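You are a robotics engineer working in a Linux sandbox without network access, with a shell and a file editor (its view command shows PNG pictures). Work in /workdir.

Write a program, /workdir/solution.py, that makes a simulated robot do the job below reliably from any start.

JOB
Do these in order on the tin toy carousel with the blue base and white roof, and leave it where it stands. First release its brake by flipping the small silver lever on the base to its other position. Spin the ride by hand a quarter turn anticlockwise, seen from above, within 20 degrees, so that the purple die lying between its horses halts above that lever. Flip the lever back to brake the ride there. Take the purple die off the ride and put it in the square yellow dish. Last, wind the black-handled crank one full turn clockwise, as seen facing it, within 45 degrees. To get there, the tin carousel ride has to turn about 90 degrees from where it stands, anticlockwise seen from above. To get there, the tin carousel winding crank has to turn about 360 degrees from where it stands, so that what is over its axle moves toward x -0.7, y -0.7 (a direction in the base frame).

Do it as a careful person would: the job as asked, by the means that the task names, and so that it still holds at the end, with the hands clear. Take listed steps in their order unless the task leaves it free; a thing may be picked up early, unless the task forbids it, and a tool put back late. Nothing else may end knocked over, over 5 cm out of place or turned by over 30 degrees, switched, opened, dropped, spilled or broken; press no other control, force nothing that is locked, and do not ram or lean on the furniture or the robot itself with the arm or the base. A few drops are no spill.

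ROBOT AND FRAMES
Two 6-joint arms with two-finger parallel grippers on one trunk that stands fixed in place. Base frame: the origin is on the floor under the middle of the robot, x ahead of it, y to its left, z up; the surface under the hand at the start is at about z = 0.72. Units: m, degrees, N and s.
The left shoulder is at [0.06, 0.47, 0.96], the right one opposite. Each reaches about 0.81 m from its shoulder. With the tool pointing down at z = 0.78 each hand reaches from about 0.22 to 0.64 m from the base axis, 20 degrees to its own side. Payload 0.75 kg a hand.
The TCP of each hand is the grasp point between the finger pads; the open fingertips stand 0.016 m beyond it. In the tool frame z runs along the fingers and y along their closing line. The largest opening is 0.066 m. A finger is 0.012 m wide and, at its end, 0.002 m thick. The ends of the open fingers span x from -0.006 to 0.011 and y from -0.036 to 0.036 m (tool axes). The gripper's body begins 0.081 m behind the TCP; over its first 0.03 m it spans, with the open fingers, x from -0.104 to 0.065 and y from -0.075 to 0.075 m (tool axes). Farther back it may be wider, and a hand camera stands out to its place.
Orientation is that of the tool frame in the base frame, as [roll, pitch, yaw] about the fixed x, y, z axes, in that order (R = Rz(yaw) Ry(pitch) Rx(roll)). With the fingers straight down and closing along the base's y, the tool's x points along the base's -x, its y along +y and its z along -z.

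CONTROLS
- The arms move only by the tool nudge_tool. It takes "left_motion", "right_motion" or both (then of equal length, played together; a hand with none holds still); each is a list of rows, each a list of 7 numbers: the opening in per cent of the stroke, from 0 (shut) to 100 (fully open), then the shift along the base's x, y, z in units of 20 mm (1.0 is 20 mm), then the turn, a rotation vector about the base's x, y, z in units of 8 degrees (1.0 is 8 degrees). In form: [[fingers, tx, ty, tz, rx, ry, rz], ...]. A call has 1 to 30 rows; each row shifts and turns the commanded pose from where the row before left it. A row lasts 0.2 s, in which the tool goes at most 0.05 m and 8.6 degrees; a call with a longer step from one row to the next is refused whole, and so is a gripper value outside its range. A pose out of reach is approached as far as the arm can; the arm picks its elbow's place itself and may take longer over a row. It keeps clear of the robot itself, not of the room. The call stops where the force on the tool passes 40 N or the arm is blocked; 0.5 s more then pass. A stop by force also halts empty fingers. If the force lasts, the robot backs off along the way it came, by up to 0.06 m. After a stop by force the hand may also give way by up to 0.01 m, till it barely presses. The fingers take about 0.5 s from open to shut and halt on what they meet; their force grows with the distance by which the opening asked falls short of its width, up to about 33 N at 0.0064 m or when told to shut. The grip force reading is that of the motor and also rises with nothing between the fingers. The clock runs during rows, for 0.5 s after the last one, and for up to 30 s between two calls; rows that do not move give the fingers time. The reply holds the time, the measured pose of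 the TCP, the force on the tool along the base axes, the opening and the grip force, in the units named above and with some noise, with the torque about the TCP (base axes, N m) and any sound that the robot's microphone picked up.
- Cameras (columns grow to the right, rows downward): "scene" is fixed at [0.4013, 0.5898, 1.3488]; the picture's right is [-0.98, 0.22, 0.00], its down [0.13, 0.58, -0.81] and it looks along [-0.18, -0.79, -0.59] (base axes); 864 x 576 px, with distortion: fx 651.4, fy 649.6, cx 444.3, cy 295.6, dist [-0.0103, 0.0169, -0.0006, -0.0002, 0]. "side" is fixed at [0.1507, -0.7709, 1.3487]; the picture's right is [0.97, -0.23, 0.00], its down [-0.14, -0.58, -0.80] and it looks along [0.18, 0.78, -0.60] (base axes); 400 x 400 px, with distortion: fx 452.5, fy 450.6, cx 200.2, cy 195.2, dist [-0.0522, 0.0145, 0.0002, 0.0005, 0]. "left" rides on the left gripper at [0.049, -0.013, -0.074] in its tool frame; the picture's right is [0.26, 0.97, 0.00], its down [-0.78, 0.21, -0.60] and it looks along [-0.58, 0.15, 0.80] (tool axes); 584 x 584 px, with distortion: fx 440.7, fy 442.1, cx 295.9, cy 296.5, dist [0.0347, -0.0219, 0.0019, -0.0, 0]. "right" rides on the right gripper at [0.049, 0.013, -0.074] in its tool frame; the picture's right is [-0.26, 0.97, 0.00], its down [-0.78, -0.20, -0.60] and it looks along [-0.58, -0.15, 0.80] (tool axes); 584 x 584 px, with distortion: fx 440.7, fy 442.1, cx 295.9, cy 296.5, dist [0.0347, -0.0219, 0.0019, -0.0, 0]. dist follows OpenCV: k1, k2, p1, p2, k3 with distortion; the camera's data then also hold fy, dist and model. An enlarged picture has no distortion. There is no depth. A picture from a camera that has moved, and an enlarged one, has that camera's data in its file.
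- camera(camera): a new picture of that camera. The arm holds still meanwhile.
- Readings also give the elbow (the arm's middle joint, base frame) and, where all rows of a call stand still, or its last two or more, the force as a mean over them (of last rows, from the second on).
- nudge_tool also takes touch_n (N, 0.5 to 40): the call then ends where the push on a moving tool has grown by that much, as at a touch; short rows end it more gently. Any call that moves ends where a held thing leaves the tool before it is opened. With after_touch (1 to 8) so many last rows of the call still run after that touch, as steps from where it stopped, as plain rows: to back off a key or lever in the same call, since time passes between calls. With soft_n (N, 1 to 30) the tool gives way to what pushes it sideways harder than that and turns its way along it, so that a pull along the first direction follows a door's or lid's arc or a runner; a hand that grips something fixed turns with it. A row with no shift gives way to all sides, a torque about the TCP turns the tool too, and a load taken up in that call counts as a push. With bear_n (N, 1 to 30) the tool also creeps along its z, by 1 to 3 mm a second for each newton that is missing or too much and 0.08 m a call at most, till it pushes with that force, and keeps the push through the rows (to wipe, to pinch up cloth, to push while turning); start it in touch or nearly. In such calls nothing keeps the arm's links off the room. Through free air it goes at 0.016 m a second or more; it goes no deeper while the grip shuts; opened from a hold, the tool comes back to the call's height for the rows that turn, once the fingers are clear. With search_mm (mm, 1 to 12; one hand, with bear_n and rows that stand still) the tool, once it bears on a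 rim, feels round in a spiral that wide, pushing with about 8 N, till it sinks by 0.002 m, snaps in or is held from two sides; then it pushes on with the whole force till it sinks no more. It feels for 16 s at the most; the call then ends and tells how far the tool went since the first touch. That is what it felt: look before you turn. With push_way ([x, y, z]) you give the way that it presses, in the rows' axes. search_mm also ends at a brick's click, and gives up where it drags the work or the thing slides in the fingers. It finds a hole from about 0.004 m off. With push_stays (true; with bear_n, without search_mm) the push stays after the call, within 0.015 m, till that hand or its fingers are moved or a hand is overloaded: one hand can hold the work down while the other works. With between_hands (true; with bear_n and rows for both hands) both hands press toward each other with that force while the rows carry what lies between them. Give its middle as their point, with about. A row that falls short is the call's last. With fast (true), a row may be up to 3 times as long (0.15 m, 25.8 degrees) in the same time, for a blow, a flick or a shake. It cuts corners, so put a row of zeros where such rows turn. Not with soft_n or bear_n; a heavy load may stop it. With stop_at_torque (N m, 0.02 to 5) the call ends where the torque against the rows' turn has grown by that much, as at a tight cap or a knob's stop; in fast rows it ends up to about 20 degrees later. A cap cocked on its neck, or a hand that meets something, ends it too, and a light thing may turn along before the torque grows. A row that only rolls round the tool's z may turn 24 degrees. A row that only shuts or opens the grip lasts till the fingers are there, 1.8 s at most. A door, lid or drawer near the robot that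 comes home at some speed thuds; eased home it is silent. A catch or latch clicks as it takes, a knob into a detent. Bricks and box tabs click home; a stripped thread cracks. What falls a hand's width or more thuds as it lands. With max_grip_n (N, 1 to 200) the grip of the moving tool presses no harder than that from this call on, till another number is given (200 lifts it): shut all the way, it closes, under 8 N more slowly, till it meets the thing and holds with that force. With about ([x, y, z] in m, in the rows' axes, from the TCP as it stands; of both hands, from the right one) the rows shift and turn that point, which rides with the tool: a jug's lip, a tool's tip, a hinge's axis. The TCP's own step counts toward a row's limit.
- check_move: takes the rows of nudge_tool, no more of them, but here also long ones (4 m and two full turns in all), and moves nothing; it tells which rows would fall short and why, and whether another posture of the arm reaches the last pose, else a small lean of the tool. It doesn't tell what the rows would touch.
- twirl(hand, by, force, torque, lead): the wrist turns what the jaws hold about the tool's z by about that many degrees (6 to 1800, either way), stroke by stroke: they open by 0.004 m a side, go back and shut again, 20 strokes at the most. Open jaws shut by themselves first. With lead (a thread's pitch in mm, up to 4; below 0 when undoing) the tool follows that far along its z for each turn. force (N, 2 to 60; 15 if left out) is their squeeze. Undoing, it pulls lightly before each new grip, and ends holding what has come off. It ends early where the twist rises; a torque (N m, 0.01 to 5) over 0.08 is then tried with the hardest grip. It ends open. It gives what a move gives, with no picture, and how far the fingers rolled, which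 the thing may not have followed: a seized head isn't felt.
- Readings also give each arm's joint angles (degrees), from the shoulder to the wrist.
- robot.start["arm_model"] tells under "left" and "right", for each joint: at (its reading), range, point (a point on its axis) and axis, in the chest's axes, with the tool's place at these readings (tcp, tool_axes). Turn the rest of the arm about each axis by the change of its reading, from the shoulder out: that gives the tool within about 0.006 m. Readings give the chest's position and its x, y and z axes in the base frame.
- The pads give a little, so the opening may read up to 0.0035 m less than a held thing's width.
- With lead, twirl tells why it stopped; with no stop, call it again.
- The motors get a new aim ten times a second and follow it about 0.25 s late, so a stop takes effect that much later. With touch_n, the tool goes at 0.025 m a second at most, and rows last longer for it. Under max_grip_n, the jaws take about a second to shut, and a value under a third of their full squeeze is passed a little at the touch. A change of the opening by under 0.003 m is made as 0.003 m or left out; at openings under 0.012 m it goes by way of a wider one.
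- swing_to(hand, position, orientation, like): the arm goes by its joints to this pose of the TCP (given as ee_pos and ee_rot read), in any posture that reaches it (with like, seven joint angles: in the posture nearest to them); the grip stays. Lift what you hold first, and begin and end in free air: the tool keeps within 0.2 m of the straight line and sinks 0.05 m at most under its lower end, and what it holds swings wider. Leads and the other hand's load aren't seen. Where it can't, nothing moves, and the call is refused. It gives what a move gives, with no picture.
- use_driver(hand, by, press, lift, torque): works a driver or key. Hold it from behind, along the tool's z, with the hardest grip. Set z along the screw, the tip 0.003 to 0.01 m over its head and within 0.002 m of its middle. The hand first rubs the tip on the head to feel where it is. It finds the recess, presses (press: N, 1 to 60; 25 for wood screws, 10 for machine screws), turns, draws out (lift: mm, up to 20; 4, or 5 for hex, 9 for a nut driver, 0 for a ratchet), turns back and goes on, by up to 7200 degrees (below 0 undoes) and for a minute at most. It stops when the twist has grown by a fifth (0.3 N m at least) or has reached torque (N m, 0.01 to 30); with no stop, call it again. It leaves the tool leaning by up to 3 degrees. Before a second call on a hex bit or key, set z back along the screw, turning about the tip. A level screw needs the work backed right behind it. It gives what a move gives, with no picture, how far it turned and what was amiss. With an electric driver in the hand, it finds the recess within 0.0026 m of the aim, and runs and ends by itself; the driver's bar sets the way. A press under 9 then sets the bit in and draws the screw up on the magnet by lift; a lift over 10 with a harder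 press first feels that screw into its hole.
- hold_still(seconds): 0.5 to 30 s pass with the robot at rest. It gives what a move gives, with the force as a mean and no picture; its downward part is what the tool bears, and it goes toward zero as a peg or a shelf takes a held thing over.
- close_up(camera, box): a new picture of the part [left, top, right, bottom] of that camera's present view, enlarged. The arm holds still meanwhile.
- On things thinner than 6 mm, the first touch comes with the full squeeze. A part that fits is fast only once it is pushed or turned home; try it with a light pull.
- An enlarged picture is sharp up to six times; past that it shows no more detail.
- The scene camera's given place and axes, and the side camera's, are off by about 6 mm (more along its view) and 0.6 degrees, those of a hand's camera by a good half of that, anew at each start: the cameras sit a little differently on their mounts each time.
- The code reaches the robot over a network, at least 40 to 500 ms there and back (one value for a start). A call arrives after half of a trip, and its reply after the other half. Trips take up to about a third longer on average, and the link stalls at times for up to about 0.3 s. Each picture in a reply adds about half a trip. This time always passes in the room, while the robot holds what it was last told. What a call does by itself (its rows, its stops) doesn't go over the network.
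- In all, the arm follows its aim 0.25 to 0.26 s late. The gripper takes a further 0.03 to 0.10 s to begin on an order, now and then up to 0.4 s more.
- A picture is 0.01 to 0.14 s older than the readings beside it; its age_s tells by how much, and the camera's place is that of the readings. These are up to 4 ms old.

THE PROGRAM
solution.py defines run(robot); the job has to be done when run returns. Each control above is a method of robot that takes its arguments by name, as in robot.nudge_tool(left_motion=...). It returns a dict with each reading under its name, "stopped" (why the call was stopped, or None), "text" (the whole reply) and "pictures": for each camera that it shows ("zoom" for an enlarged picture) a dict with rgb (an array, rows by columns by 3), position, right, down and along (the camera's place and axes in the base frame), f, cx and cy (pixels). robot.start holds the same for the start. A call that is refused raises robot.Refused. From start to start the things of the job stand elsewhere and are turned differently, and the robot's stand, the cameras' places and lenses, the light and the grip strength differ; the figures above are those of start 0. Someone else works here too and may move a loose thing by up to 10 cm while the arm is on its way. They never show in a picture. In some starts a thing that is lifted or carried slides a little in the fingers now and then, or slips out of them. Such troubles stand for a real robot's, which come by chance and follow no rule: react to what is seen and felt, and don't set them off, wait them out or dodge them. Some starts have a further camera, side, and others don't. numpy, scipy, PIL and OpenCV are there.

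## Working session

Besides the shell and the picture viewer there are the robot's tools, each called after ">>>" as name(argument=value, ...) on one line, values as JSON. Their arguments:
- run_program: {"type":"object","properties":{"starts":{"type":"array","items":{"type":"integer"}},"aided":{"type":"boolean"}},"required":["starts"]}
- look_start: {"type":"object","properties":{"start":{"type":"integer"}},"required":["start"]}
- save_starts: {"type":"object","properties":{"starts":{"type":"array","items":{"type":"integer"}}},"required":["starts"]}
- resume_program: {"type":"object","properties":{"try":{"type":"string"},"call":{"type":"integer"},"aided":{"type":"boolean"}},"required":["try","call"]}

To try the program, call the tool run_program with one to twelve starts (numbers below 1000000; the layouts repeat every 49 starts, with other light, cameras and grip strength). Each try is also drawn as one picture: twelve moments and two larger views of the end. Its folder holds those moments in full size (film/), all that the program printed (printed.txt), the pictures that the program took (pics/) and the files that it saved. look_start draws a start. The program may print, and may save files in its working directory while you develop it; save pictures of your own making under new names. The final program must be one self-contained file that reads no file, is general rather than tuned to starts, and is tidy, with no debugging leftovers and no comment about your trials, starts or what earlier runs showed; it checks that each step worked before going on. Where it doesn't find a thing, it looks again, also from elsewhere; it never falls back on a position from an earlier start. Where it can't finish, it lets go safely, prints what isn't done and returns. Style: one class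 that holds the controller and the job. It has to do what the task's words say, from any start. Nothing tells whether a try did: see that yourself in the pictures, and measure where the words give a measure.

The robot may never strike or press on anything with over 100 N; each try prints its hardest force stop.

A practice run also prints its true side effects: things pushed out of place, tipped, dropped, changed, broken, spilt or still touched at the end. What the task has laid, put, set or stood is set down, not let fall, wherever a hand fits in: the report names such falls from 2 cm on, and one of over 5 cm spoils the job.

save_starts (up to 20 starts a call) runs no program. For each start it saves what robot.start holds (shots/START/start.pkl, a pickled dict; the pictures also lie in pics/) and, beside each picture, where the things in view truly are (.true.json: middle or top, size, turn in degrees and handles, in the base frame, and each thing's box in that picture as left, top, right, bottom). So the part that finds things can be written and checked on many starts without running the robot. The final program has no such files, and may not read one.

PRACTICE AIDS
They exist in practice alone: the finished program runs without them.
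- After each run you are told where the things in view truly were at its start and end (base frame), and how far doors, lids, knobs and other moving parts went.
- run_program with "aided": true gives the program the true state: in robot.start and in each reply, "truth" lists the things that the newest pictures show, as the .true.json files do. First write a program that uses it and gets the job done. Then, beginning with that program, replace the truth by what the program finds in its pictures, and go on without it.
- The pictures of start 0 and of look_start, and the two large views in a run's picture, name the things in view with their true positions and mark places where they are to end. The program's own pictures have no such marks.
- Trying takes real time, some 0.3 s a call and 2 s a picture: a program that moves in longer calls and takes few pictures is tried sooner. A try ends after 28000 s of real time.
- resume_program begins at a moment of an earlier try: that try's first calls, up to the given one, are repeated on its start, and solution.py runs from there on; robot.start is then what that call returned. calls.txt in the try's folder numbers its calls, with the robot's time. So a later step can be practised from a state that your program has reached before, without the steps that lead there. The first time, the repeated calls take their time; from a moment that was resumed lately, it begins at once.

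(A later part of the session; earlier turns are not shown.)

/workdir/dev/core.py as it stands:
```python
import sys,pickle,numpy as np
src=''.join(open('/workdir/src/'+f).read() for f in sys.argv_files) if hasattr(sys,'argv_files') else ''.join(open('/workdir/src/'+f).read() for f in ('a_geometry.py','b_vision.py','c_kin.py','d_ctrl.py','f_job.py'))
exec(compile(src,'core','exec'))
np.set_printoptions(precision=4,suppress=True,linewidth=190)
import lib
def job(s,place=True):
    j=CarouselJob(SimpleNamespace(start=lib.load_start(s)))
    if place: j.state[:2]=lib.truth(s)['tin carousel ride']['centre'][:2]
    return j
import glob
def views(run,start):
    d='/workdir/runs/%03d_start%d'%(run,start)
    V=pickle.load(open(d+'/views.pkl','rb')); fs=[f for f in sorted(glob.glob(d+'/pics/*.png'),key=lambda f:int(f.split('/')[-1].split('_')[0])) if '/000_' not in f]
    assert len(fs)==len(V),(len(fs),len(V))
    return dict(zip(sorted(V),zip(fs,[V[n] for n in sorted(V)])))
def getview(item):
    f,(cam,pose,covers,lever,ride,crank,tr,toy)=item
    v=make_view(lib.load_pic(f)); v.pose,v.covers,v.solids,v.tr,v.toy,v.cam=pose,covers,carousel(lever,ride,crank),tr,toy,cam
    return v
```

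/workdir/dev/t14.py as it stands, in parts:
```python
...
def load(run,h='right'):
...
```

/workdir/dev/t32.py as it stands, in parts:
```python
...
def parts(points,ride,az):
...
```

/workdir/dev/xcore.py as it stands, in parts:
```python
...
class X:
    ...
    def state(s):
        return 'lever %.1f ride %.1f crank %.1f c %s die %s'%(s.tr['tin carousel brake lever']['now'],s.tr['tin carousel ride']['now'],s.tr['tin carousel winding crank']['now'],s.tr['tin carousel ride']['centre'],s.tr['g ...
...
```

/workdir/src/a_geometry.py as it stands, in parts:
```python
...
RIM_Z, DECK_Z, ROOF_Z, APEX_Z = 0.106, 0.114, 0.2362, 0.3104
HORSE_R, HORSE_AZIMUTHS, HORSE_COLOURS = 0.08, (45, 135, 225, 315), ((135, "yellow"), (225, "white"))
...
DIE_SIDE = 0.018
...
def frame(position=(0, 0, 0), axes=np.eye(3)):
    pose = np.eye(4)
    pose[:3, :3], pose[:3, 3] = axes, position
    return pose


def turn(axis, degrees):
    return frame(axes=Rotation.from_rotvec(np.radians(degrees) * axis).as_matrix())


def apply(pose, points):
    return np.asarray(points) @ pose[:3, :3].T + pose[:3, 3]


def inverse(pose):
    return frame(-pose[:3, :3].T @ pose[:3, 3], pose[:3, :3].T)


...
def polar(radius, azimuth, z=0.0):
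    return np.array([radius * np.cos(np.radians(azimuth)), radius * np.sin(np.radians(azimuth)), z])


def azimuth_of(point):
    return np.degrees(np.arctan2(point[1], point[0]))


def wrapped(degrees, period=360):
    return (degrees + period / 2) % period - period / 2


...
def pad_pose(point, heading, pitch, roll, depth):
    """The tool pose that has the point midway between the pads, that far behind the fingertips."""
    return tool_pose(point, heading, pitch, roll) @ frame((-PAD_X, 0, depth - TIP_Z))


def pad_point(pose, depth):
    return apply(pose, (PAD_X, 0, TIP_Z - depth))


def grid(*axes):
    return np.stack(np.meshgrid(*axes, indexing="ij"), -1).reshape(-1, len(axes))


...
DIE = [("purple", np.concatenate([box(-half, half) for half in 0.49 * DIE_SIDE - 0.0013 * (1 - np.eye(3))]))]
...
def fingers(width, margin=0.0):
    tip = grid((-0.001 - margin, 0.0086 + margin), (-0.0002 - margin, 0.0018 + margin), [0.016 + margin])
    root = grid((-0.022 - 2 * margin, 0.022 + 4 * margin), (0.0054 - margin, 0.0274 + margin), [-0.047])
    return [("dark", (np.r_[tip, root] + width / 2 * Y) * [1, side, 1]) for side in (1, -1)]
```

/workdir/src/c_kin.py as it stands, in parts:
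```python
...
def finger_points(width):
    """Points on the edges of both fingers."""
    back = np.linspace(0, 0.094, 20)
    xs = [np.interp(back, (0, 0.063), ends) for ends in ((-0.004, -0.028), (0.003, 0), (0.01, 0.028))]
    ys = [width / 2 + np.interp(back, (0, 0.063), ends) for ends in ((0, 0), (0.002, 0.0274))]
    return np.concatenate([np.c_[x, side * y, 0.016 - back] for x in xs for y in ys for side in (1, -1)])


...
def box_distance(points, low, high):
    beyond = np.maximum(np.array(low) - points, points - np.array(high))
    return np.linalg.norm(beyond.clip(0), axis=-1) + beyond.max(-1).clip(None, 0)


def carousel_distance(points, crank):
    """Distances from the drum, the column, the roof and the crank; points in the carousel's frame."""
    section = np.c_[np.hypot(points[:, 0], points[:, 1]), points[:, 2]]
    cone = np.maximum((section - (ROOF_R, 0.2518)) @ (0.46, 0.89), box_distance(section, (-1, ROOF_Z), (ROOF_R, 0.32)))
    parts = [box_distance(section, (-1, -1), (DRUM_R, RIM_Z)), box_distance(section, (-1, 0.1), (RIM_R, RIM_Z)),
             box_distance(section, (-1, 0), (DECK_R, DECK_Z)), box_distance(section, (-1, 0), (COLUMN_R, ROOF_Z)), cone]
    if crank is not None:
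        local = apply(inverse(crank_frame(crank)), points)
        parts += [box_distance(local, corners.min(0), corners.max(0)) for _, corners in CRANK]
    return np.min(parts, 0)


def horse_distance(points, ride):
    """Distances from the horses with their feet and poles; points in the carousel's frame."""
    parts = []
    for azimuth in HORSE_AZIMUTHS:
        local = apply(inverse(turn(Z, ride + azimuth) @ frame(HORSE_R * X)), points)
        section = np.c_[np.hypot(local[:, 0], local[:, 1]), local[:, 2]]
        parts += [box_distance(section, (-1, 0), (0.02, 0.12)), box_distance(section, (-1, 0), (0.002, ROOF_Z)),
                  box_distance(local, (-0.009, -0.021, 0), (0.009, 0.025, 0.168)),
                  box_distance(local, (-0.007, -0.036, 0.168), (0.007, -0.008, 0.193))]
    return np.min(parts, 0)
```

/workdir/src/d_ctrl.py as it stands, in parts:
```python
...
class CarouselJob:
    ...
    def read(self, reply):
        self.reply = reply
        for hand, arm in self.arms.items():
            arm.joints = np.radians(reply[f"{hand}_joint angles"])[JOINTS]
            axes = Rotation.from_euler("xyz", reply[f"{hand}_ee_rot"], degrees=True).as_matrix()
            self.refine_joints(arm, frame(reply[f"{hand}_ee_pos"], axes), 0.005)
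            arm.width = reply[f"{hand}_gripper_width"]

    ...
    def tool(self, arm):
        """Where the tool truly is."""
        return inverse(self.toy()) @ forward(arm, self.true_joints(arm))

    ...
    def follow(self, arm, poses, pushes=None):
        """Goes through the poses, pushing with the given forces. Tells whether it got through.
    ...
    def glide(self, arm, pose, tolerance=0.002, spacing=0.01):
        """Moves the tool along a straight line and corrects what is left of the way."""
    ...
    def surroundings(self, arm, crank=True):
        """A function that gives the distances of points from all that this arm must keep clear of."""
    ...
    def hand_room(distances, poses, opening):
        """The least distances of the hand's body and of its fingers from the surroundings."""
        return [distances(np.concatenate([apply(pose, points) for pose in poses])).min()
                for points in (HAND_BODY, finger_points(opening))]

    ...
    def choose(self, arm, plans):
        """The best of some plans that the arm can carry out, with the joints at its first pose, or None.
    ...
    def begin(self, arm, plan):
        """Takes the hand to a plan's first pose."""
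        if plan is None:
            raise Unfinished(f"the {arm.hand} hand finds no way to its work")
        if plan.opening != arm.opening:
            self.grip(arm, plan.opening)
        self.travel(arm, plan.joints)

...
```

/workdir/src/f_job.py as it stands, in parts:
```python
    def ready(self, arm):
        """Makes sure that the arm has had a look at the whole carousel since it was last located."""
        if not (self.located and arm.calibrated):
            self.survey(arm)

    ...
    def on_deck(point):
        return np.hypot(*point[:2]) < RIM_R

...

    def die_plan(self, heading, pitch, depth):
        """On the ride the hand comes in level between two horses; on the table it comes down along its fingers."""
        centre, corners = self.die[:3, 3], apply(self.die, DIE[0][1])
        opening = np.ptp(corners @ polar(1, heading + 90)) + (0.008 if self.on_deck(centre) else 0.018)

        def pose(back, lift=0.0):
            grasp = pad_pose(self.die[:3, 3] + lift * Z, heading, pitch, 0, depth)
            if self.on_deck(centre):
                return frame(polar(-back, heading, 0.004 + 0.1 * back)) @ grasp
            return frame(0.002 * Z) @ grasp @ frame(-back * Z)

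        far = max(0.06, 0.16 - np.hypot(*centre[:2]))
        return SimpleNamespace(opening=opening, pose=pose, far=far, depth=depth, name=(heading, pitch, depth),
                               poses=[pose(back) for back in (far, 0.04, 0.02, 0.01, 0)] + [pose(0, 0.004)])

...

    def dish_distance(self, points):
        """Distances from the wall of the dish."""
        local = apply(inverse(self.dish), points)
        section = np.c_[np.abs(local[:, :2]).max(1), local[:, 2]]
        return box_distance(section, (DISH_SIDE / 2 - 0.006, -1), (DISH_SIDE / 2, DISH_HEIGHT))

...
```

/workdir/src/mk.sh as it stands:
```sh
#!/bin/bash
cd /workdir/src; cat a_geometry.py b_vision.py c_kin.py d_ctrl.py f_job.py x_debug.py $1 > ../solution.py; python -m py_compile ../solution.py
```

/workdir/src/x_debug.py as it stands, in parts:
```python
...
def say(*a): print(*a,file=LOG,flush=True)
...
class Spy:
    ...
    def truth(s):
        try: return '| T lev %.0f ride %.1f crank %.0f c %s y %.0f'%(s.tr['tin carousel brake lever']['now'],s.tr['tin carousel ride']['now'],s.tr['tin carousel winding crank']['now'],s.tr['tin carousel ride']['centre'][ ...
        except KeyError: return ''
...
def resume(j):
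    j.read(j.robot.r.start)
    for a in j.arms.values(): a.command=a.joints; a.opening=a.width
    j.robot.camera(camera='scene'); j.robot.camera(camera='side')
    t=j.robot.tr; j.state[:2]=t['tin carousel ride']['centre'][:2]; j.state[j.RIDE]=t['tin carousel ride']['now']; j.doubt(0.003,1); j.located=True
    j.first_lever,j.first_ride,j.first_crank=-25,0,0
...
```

View /workdir/dev/o.png

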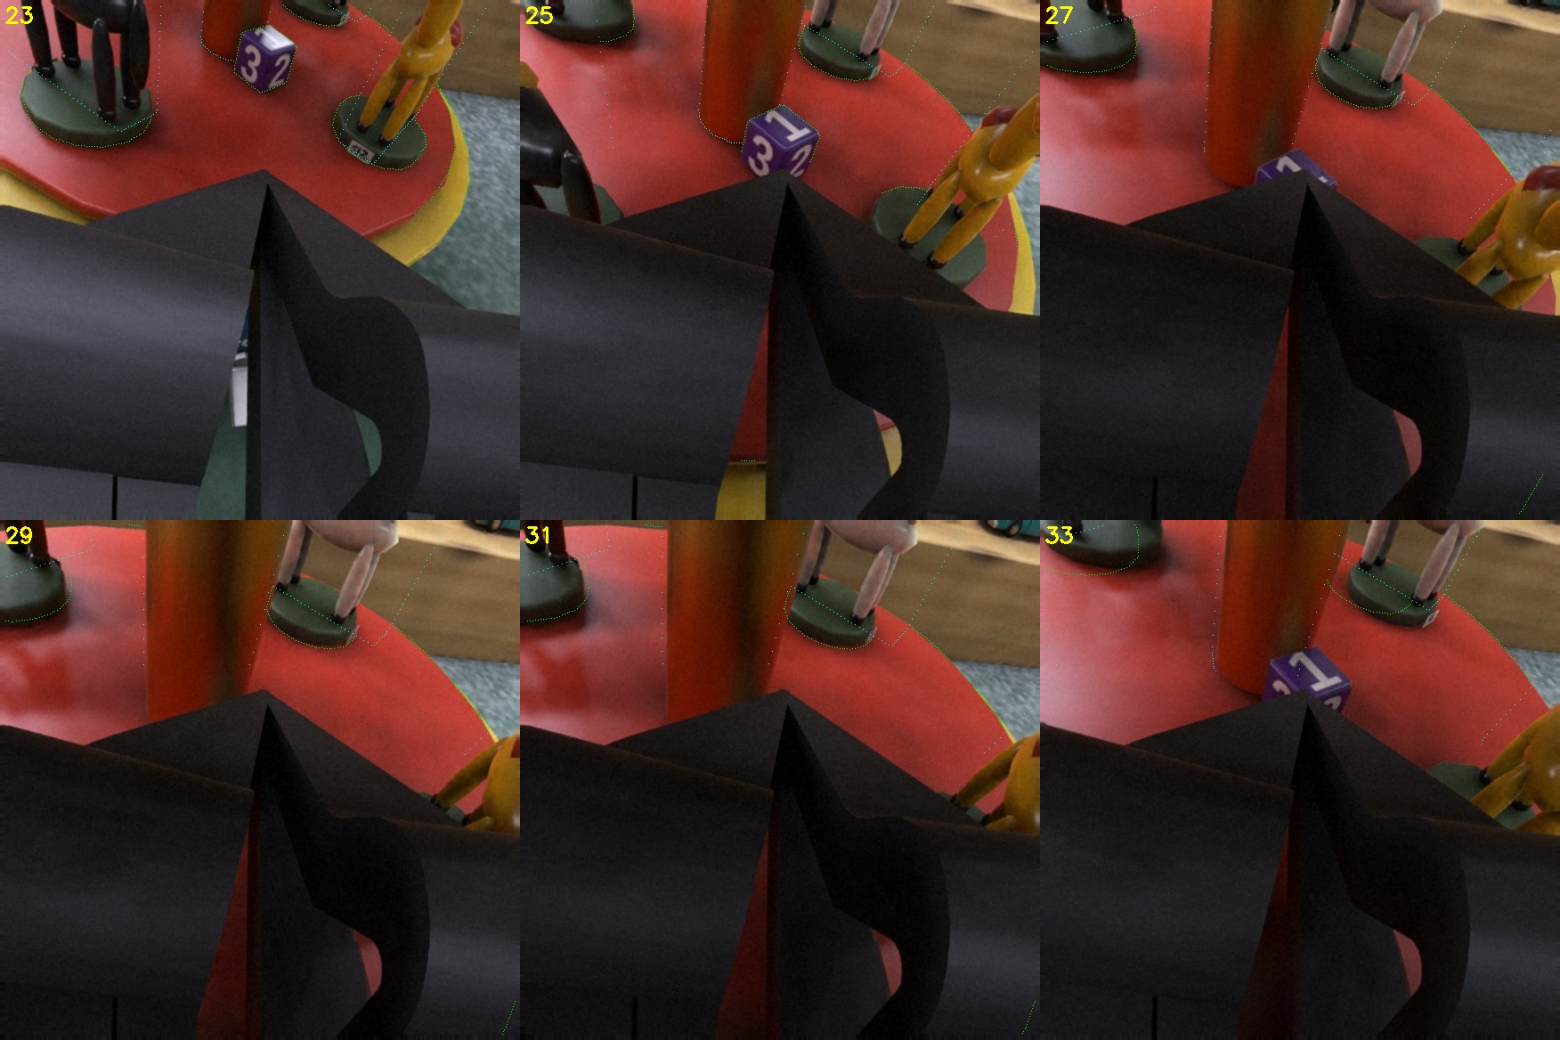

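```bash
cd /workdir/src; cat > e13.py <<'EOF'
RESUME=17
def exp(j):
    resume(j)
    arm=j.left; j.ready(arm); out=[]
    true=lambda: j.robot.tr['tin carousel ride']['now']
    def look():
        j.robot.camera(camera='scene'); j.state[j.RIDE]=true(); j.look(arm,strict=False); j.state[j.RIDE]=true()
    for heading in (-20,0,20):
        def pose(back,side=0.0,lift=0.0):
            return pad_pose(polar(0.07,180,0.127+lift)+polar(0.02-back,heading)+polar(side,heading+90),heading,19,0,0)
        plan=j.choose(arm,[SimpleNamespace(poses=[pose(0.1,0,0.04),pose(0.07,0,0.005),pose(0)],opening=0.03,merit=0)])
        if plan is None: continue
        j.begin(arm,plan); look(); j.glide(arm,pose(0.07,0,0.005),0.004); look(); j.glide(arm,pose(0.02),0.003); look(); j.glide(arm,pose(0.0),0.002); look()
        side=0
        for way in (1,-1,1,-1):
            first=true()
            for k in range(12):
                side+=0.004*way
                j.follow(arm,[pose(0,side-0.002*way),pose(0,side)]); j.robot.camera(camera='scene')
                if abs(true()-first)>1.5 and (true()-90)*way<0: break
            look(); j.look(arm,strict=False)
            out.append((heading,way,j.tool(arm),arm.width,true(),j.robot.truth())); say('CONTACT',heading,way,side,true())
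            pickle.dump(out,open('probe.pkl','wb'))
        j.glide(arm,pose(0,side+0.008),0.003); j.glide(arm,pose(0.07,0,0.005),0.004); j.glide(arm,pose(0.1,0,0.04),0.004)
EOF
./mk.sh e13.py
```

```text
(no output)
```

>>> resume_program(try="022_start17", call=95, aided=true)

```text
start 17: the program ran to its end; ended at 406 s after 207 calls; force stops 0; side effects: none; picture: runs/025_start17/film.png
truly, at the start (base frame, m): tin carousel brake lever middle [0.38, 0.051, 0.763], turned to -0.0 degrees (shut 0.0, open 50.0); tin carousel ride middle [0.52, 0.05, 0.95], turned to 0.0 degrees (shut 0.0, open 360.0); game die middle [0.51, 0.074, 0.843], turned -145.0 degrees; finished badge dish middle [0.387, -0.341, 0.732], turned 43.0 degrees; tin carousel winding crank middle [0.404, 0.166, 0.744], turned to -0.0 degrees (shut 0.0, open 360.0); tin carousel middle [0.52, 0.05, 0.773], turned -135.0 degrees
truly, at the end (base frame, m): tin carousel brake lever middle [0.38, 0.051, 0.763], turned to -0.0 degrees (shut 0.0, open 50.0); tin carousel ride middle [0.52, 0.05, 0.95], turned to 91.5 degrees (shut 0.0, open 360.0); game die middle [0.496, 0.039, 0.843], turned -53.0 degrees; finished badge dish middle [0.387, -0.341, 0.732], turned 43.0 degrees; tin carousel winding crank middle [0.404, 0.166, 0.744], turned to 0.0 degrees (shut 0.0, open 360.0); tin carousel middle [0.52, 0.05, 0.773], turned -135.0 degrees; toy truck middle [0.33, -0.51, 0.733], turned -140.0 degrees; toy robot middle [0.36, -0.67, 0.786], turned -90.0 degrees; toy car middle [0.78, -0.005, 0.835], turned 4.0 degrees; toy truck middle [0.78, 0.12, 0.837], turned 8.0 degrees; soft dusting brush middle [0.48, -0.57, 0.74], turned -90.0 degrees; toy van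 middle [0.78, -0.13, 0.839], turned 8.0 degrees
truly, parts that move: tin carousel brake lever turns from 0 (shut) to 50 (open) degrees: -0 at the start, -0 to -0 on the way, -0 at the end; tin carousel ride turns from 0 (shut) to 360 (open) degrees: 0 at the start, 0 to 93.8 on the way, 91.5 at the end; tin carousel winding crank turns from 0 (shut) to 360 (open) degrees: -0 at the start, -0 to -0 on the way, 0 at the end
cpu 15
```

```bash
cd /workdir/dev; cat > t35.py <<'EOF'
from core import *
exec(open('t32.py').read().split('for run,s')[0])
for heading,way,tool,w,ride,tr in pickle.load(open('/workdir/runs/025_start17/probe.pkl','rb')):
    f=apply(tool,finger_points(w))
    print(heading,way,(pad_point(tool,0)*1e3).round(1),'w %.1f ride %.1f'%(w*1e3,ride),'K' if way>0 else 'Y',parts(f,ride,45 if way>0 else 135))
EOF
python t35.py
```

```text
-20 1 [-49.8  -3.2 124.8] w 29.8 ride 86.6 K foot 9.8 legs 11.1 body 6.0 box 0.4 head 34.3
-20 -1 [-58.9 -24.8 125.8] w 29.8 ride 91.5 Y foot 0.6 legs 0.2 body 10.2 box -2.1 head 16.8
-20 1 [-51.3  -6.1 126.9] w 29.8 ride 89.7 K foot 8.6 legs 10.1 body 6.6 box -0.5 head 32.6
-20 -1 [-58.7 -26.  126.8] w 29.8 ride 93.1 Y foot 1.8 legs 1.1 body 10.1 box -2.3 head 17.0
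0 1 [-49.7  11.6 126.9] w 29.8 ride 88.6 K foot 5.5 legs 5.2 body 3.1 box -2.0 head 36.8
0 -1 [-50.6 -12.3 127.7] w 29.8 ride 92.4 Y foot 6.4 legs 6.4 body 4.1 box 1.8 head 9.1
0 1 [-50.6  11.4 127.9] w 29.8 ride 89.1 K foot 5.4 legs 5.1 body 3.1 box -1.9 head 36.3
0 -1 [-49.5 -11.7 127.3] w 29.8 ride 92.4 Y foot 6.6 legs 6.6 body 4.1 box 1.7 head 8.8
20 1 [-58.3  25.3 127.4] w 29.8 ride 88.2 K foot 0.8 legs -0.2 body 8.9 box -5.5 head 41.5
20 -1 [-53.   10.1 126.3] w 29.8 ride 91.3 Y foot 13.9 legs 15.3 body 9.8 box 8.6 head 2.5
20 1 [-57.9  25.5 128.5] w 29.8 ride 87.7 K foot 2.0 legs 0.2 body 8.0 box -5.2 head 40.8
20 -1 [-52.3  11.1 127.4] w 29.8 ride 91.5 Y foot 14.5 legs 16.0 body 11.1 box 9.1 head 1.5
```

```bash
cd /workdir/dev; cat > t36.py <<'EOF'
from core import *
D=pickle.load(open('/workdir/runs/025_start17/probe.pkl','rb'))
def dense(width):
    back = np.linspace(0, 0.094, 95)
    xs = [np.interp(back, (0, 0.063), (a,b)) for a,b in zip(np.linspace(-0.004,0.01,9),np.linspace(-0.028,0.028,9))]
    ys = [width / 2 + np.interp(back, (0, 0.063), ends) for ends in ((0, 0), (0.002, 0.0274))]
    return np.concatenate([np.c_[x, side * y, 0.016 - back] for x in xs for y in ys for side in (1, -1)])
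def dist(local,a,b0,b1,z0,r,head):
    section = np.c_[np.hypot(local[:, 0], local[:, 1]), local[:, 2]]
    return np.array([box_distance(section, (-1, 0), (0.021, 0.12)).min(),
      box_distance(local,(-0.005,-0.014,0),(0.005,0.014,0.15)).min()-0.0035,
      box_distance(local,(-a+r,-b0+r,z0+r),(a-r,b1-r,0.163-r)).min()-r,
      box_distance(local, (-0.007, -head, 0.168), (0.007, -0.008, 0.193)).min()])
for fp in (dense,finger_points):
  L=[apply(inverse(turn(Z, ride + (45 if way>0 else 135)) @ frame(HORSE_R * X))@tool,fp(w)) for heading,way,tool,w,ride,tr in D]
  res=[]
  for p in grid((0.008,0.009,0.01),np.arange(0.02,0.0281,0.001),np.arange(0.02,0.0301,0.001),(0.143,),(0,0.004,0.008),(0.038,)):
    d=np.array([dist(l,*p).min() for l in L]); res.append((np.sqrt((d**2).mean()),p,d))
  for e,p,d in sorted(res,key=lambda r:r[0])[:4]: print('%.2f'%(e*1e3),p*1e3,(d*1e3).round(1))
EOF
python t36.py
```

```text
0.71 [  8.  26.  25. 143.   8.  38.] [ 1.3 -0.1  0.3  0.8 -0.6 -0.3 -0.8 -0.  -0.4  1.5 -0.   0.2]
0.75 [  9.  25.  25. 143.   8.  38.] [ 1.  -0.1  0.3  0.8 -0.9  0.4 -1.1  0.6 -0.4  1.5 -0.   0.2]
0.75 [  9.  26.  25. 143.   8.  38.] [ 1.  -0.1  0.3  0.8 -0.9 -0.6 -1.1 -0.4 -0.4  1.5 -0.   0.2]
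0.76 [ 10.  25.  25. 143.   8.  38.] [ 0.9 -0.1  0.3  0.8 -1.1  0.1 -1.3  0.3 -0.4  1.5 -0.   0.2]
1.04 [  8.  26.  25. 143.   8.  38.] [ 1.3 -0.1  1.3  0.8 -0.4  0.  -0.4  0.2 -0.4  2.5 -0.   1.5]
1.05 [  8.  26.  26. 143.   8.  38.] [ 0.4 -0.1  0.5  0.8 -1.4  0.  -1.3  0.2 -0.4  2.5 -0.   1.5]
1.05 [  9.  26.  25. 143.   8.  38.] [ 1.2 -0.1  1.2  0.8 -0.4 -0.4 -0.9  0.1 -0.4  2.5 -0.   1.5]
1.06 [ 10.  24.  24. 143.   4.  38.] [ 1.4 -0.1  0.5  0.8 -1.  -0.1 -0.9  0.3 -0.4  2.5 -0.   1.5]
```

```bash
cd /workdir/src; python - <<'EOF'
s=open('c_kin.py').read()
a=s.index("        parts += [box_distance(section, (-1, 0), (0.02, 0.12))"); b=s.index("    return np.min(parts, 0)",a)
s=s[:a]+'''        parts += [box_distance(section, (-1, 0), (0.021, 0.12)), box_distance(section, (-1, 0), (0.002, ROOF_Z)),
                  box_distance(local, (-0.005, -0.014, 0), (0.005, 0.014, 0.15)) - 0.004,
                  box_distance(local, (0, -0.0165, 0.151), (0, 0.0165, 0.157)) - 0.009,
                  box_distance(local, (-0.007, -0.039, 0.168), (0.007, -0.008, 0.193))]
'''+s[b:]
s=s.replace('''    xs = [np.interp(back, (0, 0.063), ends) for ends in ((-0.004, -0.028), (0.003, 0), (0.01, 0.028))]''',
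'''    xs = [np.interp(back, (0, 0.063), ends) for ends in np.linspace((-0.004, -0.028), (0.01, 0.028), 5)]''')
s=s.replace('''"""Distances from the horses with their feet and poles; points in the carousel's frame."""''','''"""Distances from the horses' stands, poles, legs, bodies and heads; points in the carousel's frame."""''')
open('c_kin.py','w').write(s)

s=open('f_job.py').read()
a=s.index("    def die_plan"); b=s.index("    def dish_distance")
s=s[:a]+'''    def die_plan(self, heading, pitch, overlap, play):
        """On the ride the hand comes in level between two horses; on the table it comes down along its fingers.

        The fingers clear the die by the play, and their tips pass its nearer side corner by the overlap.
        """
        centre, slant = self.die[:3, 3], np.radians(abs(wrapped(heading - azimuth_of(self.die[:3, 0]), 90)))
        opening = np.ptp(apply(self.die, DIE[0][1]) @ polar(1, heading + 90)) + 2 * play
        depth = overlap - DIE_SIDE / 2 * (np.cos(slant) - np.sin(slant))
        far = max(0.04, 0.125 - np.hypot(*centre[:2]))

        def pose(back, lift=0.0):
            grasp = pad_pose(self.die[:3, 3] + lift * Z, heading, pitch, 0, depth)
            if self.on_deck(centre):
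                return frame(polar(-back, heading, 0.004 + 0.08 * back + max(0, back - far))) @ grasp
            return frame(0.002 * Z) @ grasp @ frame(-back * Z)

        return SimpleNamespace(opening=opening, pose=pose, far=far, depth=depth, name=(heading, pitch, overlap * 1e3, play * 1e3),
                               poses=[pose(far + 0.035), pose(far), pose(0.02), pose(0.008), pose(0), pose(0, 0.004)])

    def pick_plans(self, arm):
        centre, distances, plans = self.die[:3, 3], self.surroundings(arm), []
        if self.on_deck(centre):
            gap = azimuth_of(centre) - wrapped(azimuth_of(centre) - self.ride, 90)
            choices = [(heading, pitch, *fit) for heading, pitch in grid(gap + 180 + np.arange(-39, 40, 3), (19, 23))
                       for fit in ((0.004, 0.002), (0.005, 0.003), (0.008, 0.0035), (0.012, 0.0045))]
        else:
            choices = grid(azimuth_of(self.die[:3, 0]) + np.arange(0, 360, 15), (50, 65, 80), [0.013], [0.009])
        for heading, pitch, overlap, play in choices:
            plan = self.die_plan(heading, pitch, overlap, play)
            body, plan.room = self.hand_room(lambda points: np.minimum(distances(points), self.dish_distance(points)),
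                                             plan.poses, plan.opening)
            plan.merit = (min(body, 0.006) + 1.5 * min(plan.room, 0.003) + 2 * min(plan.room, 0)
                          + 2.5 * play - 0.3 * plan.opening + 0.2 * overlap)
            plan.name += (body * 1e3, plan.room * 1e3)
            if min(body, plan.room) > -0.006:
                plans.append(plan)
        return plans

'''+s[b:]
open('f_job.py','w').write(s)
EOF
cd ../dev; cat > t37.py <<'EOF'
from core import *
import time
rows=[]
for s in range(39):
    t=lib.truth(s); j=job(s); j.state[4]=90
    for a in j.arms.values(): a.joints=j.PARK.copy()
    c=np.array(t['tin carousel ride']['centre'][:2]); d=np.array(t['game die']['centre'][:2])-c
    j.die=turn(Z,90)@frame((*d,0.123))@turn(Z,t['game die']['yaw']); j.dish=frame((0,-1,0))
    t0=time.time(); plans=j.pick_plans(j.right); out='%2d %s %s yaw %2.0f %.1fs'%(s,c,(j.die[:2,3]*1e3).round(),azimuth_of(j.die[:3,0])%90,time.time()-t0); best=-1
    for a in (j.right,j.left):
        p=j.choose(a,plans)
        out+=' | '+('None' if p is None else '%s sc %.1f'%(' '.join('%.1f'%v for v in p.name),p.score*1e3))
        if p: best=max(best,p.score)
    rows.append((best,out))
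for b,o in sorted(rows): print(o)
EOF
python t37.py
```

```text
19 [ 0.47 -0.05] [-36.  17.] yaw 17 3.5s | 384.0 19.0 8.0 3.5 -0.2 -5.6 sc -19.8 | 369.0 19.0 8.0 3.5 -4.8 -5.6 sc -29.1
17 [0.52 0.05] [-24. -10.] yaw 35 3.4s | -6.0 19.0 4.0 2.0 2.7 -5.2 sc -31.8 | -9.0 19.0 5.0 3.0 4.2 -4.0 sc -12.3
37 [0.52 0.05] [-30. -17.] yaw 48 3.3s | None | -18.0 19.0 4.0 2.0 7.7 -1.9 sc -5.0
30 [ 0.52 -0.05] [-32.  -2.] yaw 40 3.3s | -3.0 19.0 8.0 3.5 7.0 -2.6 sc -4.0 | -3.0 19.0 8.0 3.5 7.0 -2.6 sc -8.9
14 [0.52 0.  ] [-47.  16.] yaw 30 3.2s | 372.0 19.0 4.0 2.0 10.5 -0.2 sc 1.0 | 372.0 19.0 4.0 2.0 10.5 -0.2 sc -0.2
35 [ 0.52 -0.05] [-60.  19.] yaw 66 3.3s | 378.0 19.0 5.0 3.0 12.6 0.7 sc 4.5 | 366.0 19.0 4.0 2.0 10.2 -0.8 sc -5.3
20 [0.57 0.  ] [-43.  11.] yaw 89 3.4s | 363.0 19.0 5.0 3.0 10.0 0.3 sc 4.6 | 363.0 19.0 5.0 3.0 10.0 0.3 sc 4.6
32 [ 0.47 -0.05] [-72.  19.] yaw 75 3.3s | 381.0 23.0 8.0 3.5 1.4 4.2 sc 4.9 | 363.0 23.0 12.0 4.5 -4.4 2.0 sc 0.7
26 [ 0.57 -0.05] [-38.   0.] yaw  1 3.3s | 357.0 19.0 12.0 4.5 9.1 -0.8 sc 6.1 | 354.0 19.0 5.0 3.0 8.1 -0.0 sc -0.5
 6 [ 0.52 -0.05] [-37.  -2.] yaw  1 3.5s | -3.0 19.0 12.0 4.5 9.1 -0.8 sc 6.2 | -9.0 19.0 5.0 3.0 7.4 0.1 sc 3.9
 2 [0.52 0.  ] [-38.   0.] yaw 11 3.5s | 360.0 19.0 12.0 4.5 9.5 -0.6 sc 6.6 | 360.0 19.0 12.0 4.5 9.5 -0.6 sc 6.6
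24 [0.57 0.  ] [-44.  -3.] yaw 55 3.3s | 0.0 19.0 5.0 3.0 10.1 1.5 sc 4.9 | -6.0 19.0 8.0 3.5 9.7 1.5 sc 7.3
 0 [0.52 0.  ] [-49.   4.] yaw 51 3.5s | 366.0 19.0 12.0 4.5 11.8 -0.0 sc 7.7 | 366.0 19.0 12.0 4.5 11.8 -0.0 sc 7.1
27 [ 0.52 -0.05] [-43.  10.] yaw  3 3.3s | 363.0 19.0 5.0 3.0 8.0 1.9 sc 8.2 | 363.0 19.0 5.0 3.0 8.0 1.9 sc 3.6
 4 [0.57 0.  ] [-54.   9.] yaw 28 3.5s | 366.0 19.0 12.0 4.5 13.4 0.2 sc 8.4 | 363.0 19.0 5.0 3.0 13.3 3.0 sc 7.6
31 [0.57 0.  ] [-49.   5.] yaw 41 3.3s | 369.0 19.0 12.0 4.5 11.1 0.9 sc 9.0 | 366.0 19.0 12.0 4.5 11.3 0.9 sc 5.5
15 [ 0.52 -0.1 ] [-60. -15.] yaw 17 3.3s | -15.0 19.0 8.0 3.5 13.2 2.5 sc 9.0 | -30.0 19.0 5.0 3.0 10.3 2.5 sc 6.3
22 [0.52 0.05] [-51.  10.] yaw 15 3.3s | 366.0 19.0 5.0 3.0 7.6 3.6 sc 6.6 | 366.0 19.0 5.0 3.0 7.6 3.6 sc 9.1
36 [ 0.52 -0.05] [-62.  17.] yaw 81 3.0s | 375.0 19.0 8.0 3.5 13.8 2.7 sc 9.4 | 357.0 19.0 5.0 3.0 7.6 0.6 sc 5.5
21 [ 0.52 -0.05] [-57.   7.] yaw 62 3.3s | 366.0 19.0 12.0 4.5 14.3 1.2 sc 9.7 | 357.0 23.0 5.0 3.0 7.3 2.6 sc 7.2
 5 [0.57 0.1 ] [-52. -18.] yaw 80 3.5s | None | -24.0 19.0 8.0 3.5 8.7 2.8 sc 9.8
 7 [ 0.52 -0.05] [-71.  15.] yaw 55 3.4s | 375.0 23.0 12.0 4.5 10.3 2.3 sc 11.2 | 357.0 19.0 8.0 3.5 12.5 2.6 sc 8.8
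28 [0.52 0.  ] [-49.  -1.] yaw  6 3.3s | -3.0 19.0 12.0 4.5 11.0 2.4 sc 12.2 | -3.0 19.0 12.0 4.5 11.0 2.4 sc 12.3
 9 [0.52 0.05] [-64. -14.] yaw 45 3.4s | -6.0 19.0 5.0 3.0 11.1 2.9 sc 2.9 | -21.0 23.0 12.0 4.5 6.6 3.6 sc 12.5
10 [ 0.57 -0.05] [-67.   1.] yaw 41 3.5s | 378.0 23.0 12.0 4.5 9.6 3.2 sc 12.5 | 348.0 23.0 12.0 4.5 10.5 2.6 sc 10.5
 1 [ 0.52 -0.05] [-63.  -8.] yaw 21 3.5s | -6.0 23.0 12.0 4.5 9.1 3.4 sc 12.5 | -9.0 23.0 12.0 4.5 9.2 3.2 sc 12.0
 8 [ 0.52 -0.1 ] [-65.  -5.] yaw 26 3.5s | 6.0 23.0 12.0 4.5 10.6 3.6 sc 12.7 | -21.0 23.0 8.0 3.5 8.7 3.0 sc 7.6
34 [ 0.52 -0.05] [-68. -11.] yaw 46 3.3s | -24.0 23.0 12.0 4.5 8.4 4.0 sc 12.6 | -30.0 23.0 12.0 4.5 6.9 4.4 sc 12.8
23 [ 0.52 -0.05] [-74.  -3.] yaw 33 3.3s | 30.0 19.0 12.0 4.5 17.0 3.1 sc 13.5 | -27.0 23.0 12.0 4.5 10.1 3.2 sc 12.2
38 [0.52 0.  ] [-95.  13.] yaw 49 3.3s | 399.0 19.0 12.0 4.5 19.4 3.5 sc 13.0 | 321.0 19.0 12.0 4.5 24.3 4.4 sc 13.5
 3 [0.52 0.  ] [-102.  -11.] yaw 55 3.5s | 39.0 19.0 12.0 4.5 26.7 3.6 sc 12.7 | -36.0 19.0 12.0 4.5 23.2 4.4 sc 13.6
16 [0.52 0.05] [-102.    8.] yaw 51 3.4s | 399.0 19.0 12.0 4.5 22.1 3.7 sc 12.9 | 321.0 19.0 12.0 4.5 26.9 4.6 sc 13.7
11 [0.57 0.  ] [-83.  16.] yaw 11 3.5s | 372.0 19.0 12.0 4.5 21.2 4.2 sc 13.7 | 369.0 23.0 12.0 4.5 15.8 5.3 sc 13.6
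25 [ 0.52 -0.1 ] [-86. -19.] yaw 22 3.3s | 21.0 19.0 12.0 4.5 15.9 4.5 sc 13.8 | -36.0 23.0 12.0 4.5 9.7 3.0 sc 11.9
12 [0.52 0.  ] [-94.  12.] yaw  1 3.5s | 360.0 23.0 12.0 4.5 11.5 5.3 sc 13.7 | 360.0 23.0 12.0 4.5 11.5 5.3 sc 13.8
18 [ 0.52 -0.05] [-76.  -1.] yaw 83 3.6s | -6.0 23.0 12.0 4.5 14.9 5.3 sc 13.9 | -6.0 23.0 12.0 4.5 14.9 5.3 sc 13.6
33 [ 0.52 -0.1 ] [-96.  13.] yaw  7 3.3s | 366.0 23.0 12.0 4.5 10.0 5.3 sc 13.9 | 345.0 23.0 12.0 4.5 11.9 3.8 sc 12.3
29 [ 0.57 -0.1 ] [-103.  -18.] yaw 57 3.3s | -33.0 23.0 12.0 4.5 17.4 5.4 sc 14.0 | -33.0 23.0 12.0 4.5 17.4 5.4 sc 13.5
13 [ 0.52 -0.1 ] [-76.  -6.] yaw 77 3.4s | -12.0 23.0 12.0 4.5 13.8 5.3 sc 14.0 | -24.0 23.0 12.0 4.5 11.6 4.6 sc 12.8
```

```bash
cd /workdir/src; python - <<'EOF'
s=open('f_job.py').read()
a=s.index("    def die_plan"); b=s.index("    def dish_distance")
s=s[:a]+'''    def die_plan(self, heading, pitch, overlap, play):
        """On the ride the hand slopes down, then goes in level between two horses; elsewhere it goes along its fingers.

        The fingers clear the die by the play, and their tips pass its nearer side corner by the overlap.
        """
        centre, slant = self.die[:3, 3], np.radians(abs(wrapped(heading - azimuth_of(self.die[:3, 0]), 90)))
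        opening = np.ptp(apply(self.die, DIE[0][1]) @ polar(1, heading + 90)) + 2 * play
        depth = overlap - DIE_SIDE / 2 * (np.cos(slant) - np.sin(slant))
        level = max(0.016, 0.075 - np.hypot(*centre[:2]))

        def pose(back, lift=0.0):
            grasp = pad_pose(self.die[:3, 3] + lift * Z, heading, pitch, 0, depth)
            if self.on_deck(centre):
                return frame(polar(-back, heading, 0.004 + 0.08 * back + max(0, back - level))) @ grasp
            return frame(0.002 * Z) @ grasp @ frame(-back * Z)

        poses = [pose(back) for back in (level + 0.06, level + 0.03, level, 0.01, 0)] + [pose(0, 0.004)]
        return SimpleNamespace(opening=opening, pose=pose, poses=poses, level=level, depth=depth, slant=slant,
                               name=(wrapped(heading), pitch, overlap * 1e3, play * 1e3))

    def pick_plans(self, arm):
        centre, distances, plans = self.die[:3, 3], self.surroundings(arm), []
        if self.on_deck(centre):
            gap = azimuth_of(centre) - wrapped(azimuth_of(centre) - self.ride, 90)
            choices = [(heading, pitch, *fit) for heading, pitch in grid(gap + 180 + np.arange(-39, 40, 3), (19, 23))
                       for fit in ((0.004, 0.002), (0.005, 0.003), (0.008, 0.0035), (0.012, 0.0045))]
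        else:
            choices = grid(azimuth_of(self.die[:3, 0]) + np.arange(0, 360, 15), (50, 65, 80), [0.013], [0.009])
        for heading, pitch, overlap, play in choices:
            plan = self.die_plan(heading, pitch, overlap, play)
            body, plan.room = self.hand_room(lambda points: np.minimum(distances(points), self.dish_distance(points)),
                                             plan.poses, plan.opening)
            risk = np.exp(-np.array([0.6 * body, plan.room, play - 0.001]) / 0.002).sum()
            plan.merit = 0.15 * overlap - 0.002 * plan.slant - 0.006 * risk
            plan.name += (body * 1e3, plan.room * 1e3)
            if min(body, plan.room) > -0.006:
                plans.append(plan)
        return plans

'''+s[b:]
open('f_job.py','w').write(s)
EOF
cd ../dev; sed -i 's/for s in range(39):/for s in (19,17,37,30,14,35,20,32,26,6,2,24,0,27,5,9,10,3,12):/' t37.py; python t37.py
```

```text
17 [0.52 0.05] [-24. -10.] yaw 35 3.5s | -6.0 19.0 4.0 2.0 2.7 -5.2 sc -101.1 | -9.0 19.0 4.0 2.0 5.1 -3.8 sc -47.3
19 [ 0.47 -0.05] [-36.  17.] yaw 17 3.4s | 9.0 19.0 4.0 2.0 6.7 -3.2 sc -35.5 | 9.0 19.0 4.0 2.0 6.7 -3.2 sc -40.2
30 [ 0.52 -0.05] [-32.  -2.] yaw 40 3.4s | -3.0 19.0 8.0 3.5 7.0 -2.6 sc -27.0 | -3.0 19.0 8.0 3.5 7.0 -2.6 sc -31.9
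37 [0.52 0.05] [-30. -17.] yaw 48 3.5s | None | -18.0 19.0 4.0 2.0 7.7 -1.9 sc -22.4
14 [0.52 0.  ] [-47.  16.] yaw 30 3.4s | 12.0 19.0 4.0 2.0 10.5 -0.2 sc -13.0 | 12.0 19.0 4.0 2.0 10.5 -0.2 sc -14.2
26 [ 0.57 -0.05] [-38.   0.] yaw  1 3.4s | -6.0 19.0 5.0 3.0 8.1 -0.0 sc -10.6 | -6.0 19.0 4.0 2.0 8.3 0.5 sc -15.6
 6 [ 0.52 -0.05] [-37.  -2.] yaw  1 3.4s | -9.0 19.0 5.0 3.0 7.4 0.1 sc -10.4 | -9.0 19.0 5.0 3.0 7.4 0.1 sc -11.2
 2 [0.52 0.  ] [-38.   0.] yaw 11 3.4s | 0.0 19.0 12.0 4.5 9.5 -0.6 sc -10.3 | 0.0 19.0 12.0 4.5 9.5 -0.6 sc -10.3
35 [ 0.52 -0.05] [-60.  19.] yaw 66 3.4s | 18.0 19.0 4.0 2.0 12.4 1.9 sc -9.3 | 6.0 19.0 4.0 2.0 14.7 -0.8 sc -19.4
20 [0.57 0.  ] [-43.  11.] yaw 89 3.4s | 3.0 19.0 4.0 2.0 9.7 1.6 sc -9.2 | 3.0 19.0 4.0 2.0 9.7 1.6 sc -9.2
 0 [0.52 0.  ] [-49.   4.] yaw 51 3.4s | -3.0 19.0 4.0 2.0 11.9 2.1 sc -9.0 | -3.0 19.0 4.0 2.0 11.9 2.1 sc -8.9
24 [0.57 0.  ] [-44.  -3.] yaw 55 3.4s | 0.0 19.0 5.0 3.0 10.1 1.5 sc -9.0 | -6.0 19.0 8.0 3.5 9.7 1.5 sc -7.1
27 [ 0.52 -0.05] [-43.  10.] yaw  3 3.4s | 3.0 19.0 5.0 3.0 9.8 1.9 sc -6.2 | 3.0 19.0 5.0 3.0 9.8 1.9 sc -10.8
 5 [0.57 0.1 ] [-52. -18.] yaw 80 3.4s | None | -24.0 19.0 8.0 3.5 8.7 2.8 sc -5.3
32 [ 0.47 -0.05] [-72.  19.] yaw 75 3.4s | 6.0 23.0 8.0 3.5 6.2 4.2 sc -5.1 | 0.0 23.0 8.0 3.5 6.6 3.3 sc -5.4
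 9 [0.52 0.05] [-64. -14.] yaw 45 3.5s | -3.0 19.0 5.0 3.0 16.2 1.7 sc -11.2 | -30.0 19.0 12.0 4.5 12.2 2.5 sc -4.0
10 [ 0.57 -0.05] [-67.   1.] yaw 41 3.4s | 15.0 23.0 12.0 4.5 10.0 3.5 sc -3.8 | -15.0 23.0 8.0 3.5 10.8 4.4 sc -5.1
 3 [0.52 0.  ] [-102.  -11.] yaw 55 3.5s | 39.0 23.0 12.0 4.5 20.0 4.3 sc -3.0 | -36.0 23.0 12.0 4.5 16.8 5.3 sc -2.2
12 [0.52 0.  ] [-94.  12.] yaw  1 3.5s | 0.0 23.0 12.0 4.5 24.9 5.3 sc -2.0 | 0.0 23.0 12.0 4.5 24.9 5.3 sc -2.0
```

```bash
cd /workdir/dev; cat > t38.py <<'EOF'
from core import *
for s,h in ((2,0),(30,-3),(19,9),(17,-9)):
    t=lib.truth(s); j=job(s); j.state[4]=90
    c=np.array(t['tin carousel ride']['centre'][:2]); d=np.array(t['game die']['centre'][:2])-c
    j.die=turn(Z,90)@frame((*d,0.123))@turn(Z,t['game die']['yaw'])
    for fit_ in ((0.004,0.002),(0.008,0.0035),(0.012,0.0045)):
        p=j.die_plan(h,19,*fit_); out='%d %s op %.1f d %.1f'%(s,fit_,p.opening*1e3,p.depth*1e3)
        for pose in p.poses:
            f=apply(pose,finger_points(p.opening)); dd=horse_distance(f,90); out+=' | %.1f %s'%(dd.min()*1e3,(f[dd.argmin()]*1e3).round().astype(int))
        print(out)
EOF
python t38.py
```

```text
2 (0.004, 0.002) op 24.2 d -3.1 | 51.5 [-136  -14  202] | 25.8 [-106  -14  170] | 19.1 [-101  -26  155] | 3.6 [-91 -34 165] | 0.9 [-85 -36 167] | -1.4 [-85 -36 171]
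2 (0.008, 0.0035) op 27.2 d 0.9 | 47.3 [-132  -16  201] | 22.0 [-102  -16  169] | 17.1 [-101  -30  157] | 4.3 [-91 -38 167] | 1.4 [-85 -40 169] | -1.8 [-81 -38 170]
2 (0.012, 0.0045) op 29.2 d 4.9 | 43.2 [-128  -17  200] | 18.6 [-98 -17 167] | 15.4 [-98 -31 156] | 3.5 [-87 -39 165] | 0.6 [-82 -41 167] | -0.6 [-82 -41 171]
30 (0.004, 0.002) op 27.2 d 3.6 | 46.8 [-130  -12  201] | 21.8 [-100  -14  168] | 17.1 [-100  -28  157] | 2.3 [-85 -37 166] | 0.2 [-79 -39 168] | -3.5 [-79 -39 172]
30 (0.008, 0.0035) op 30.2 d 7.6 | 42.6 [-126  -14  199] | 18.0 [-96 -16 167] | 14.5 [-81  26 146] | 1.0 [-73  37 161] | -2.6 [-71  39 152] | -2.6 [-71  39 156]
30 (0.012, 0.0045) op 32.2 d 11.6 | 38.6 [-123  -15  198] | 14.7 [-93 -17 166] | 12.0 [-81  29 148] | -1.4 [-69  38 160] | -4.7 [-72  42 153] | -4.7 [-72  42 157]
19 (0.004, 0.002) op 23.6 d -3.7 | 46.7 [-129  -12  202] | 26.3 [-99  -7 170] | 14.7 [-79  26 141] | 1.1 [-72  35 150] | -3.2 [-71  40 155] | -2.7 [-71  40 159]
19 (0.008, 0.0035) op 26.6 d 0.3 | 42.6 [-125  -13  201] | 22.9 [-95  -8 169] | 11.9 [-80  30 142] | -1.5 [-73  39 152] | -5.6 [-67  42 154] | -5.4 [-67  42 158]
19 (0.012, 0.0045) op 28.6 d 4.3 | 38.9 [-121  -13  200] | 20.0 [-92  -8 167] | 9.7 [-76  31 141] | -4.4 [-69  40 151] | -8.6 [-68  45 156] | -6.2 [-68  45 160]
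17 (0.004, 0.002) op 27.1 d 3.8 | 47.1 [-128   -9  201] | 20.9 [-99 -14 169] | 15.8 [-83  25 151] | 0.2 [-71 -37 160] | -2.8 [-69 -39 151] | -3.8 [-74 -42 172]
17 (0.008, 0.0035) op 30.1 d 7.8 | 42.8 [-125  -11  200] | 17.0 [-95 -16 167] | 12.9 [-79  26 150] | -2.5 [-67 -39 158] | -5.5 [-70 -42 152] | -5.5 [-70 -42 156]
17 (0.012, 0.0045) op 32.1 d 11.8 | 38.8 [-121  -13  199] | 13.5 [-92 -18 166] | 10.3 [-79  29 151] | -4.4 [-68 -41 160] | -7.1 [-67 -44 150] | -7.2 [-67 -44 154]
```

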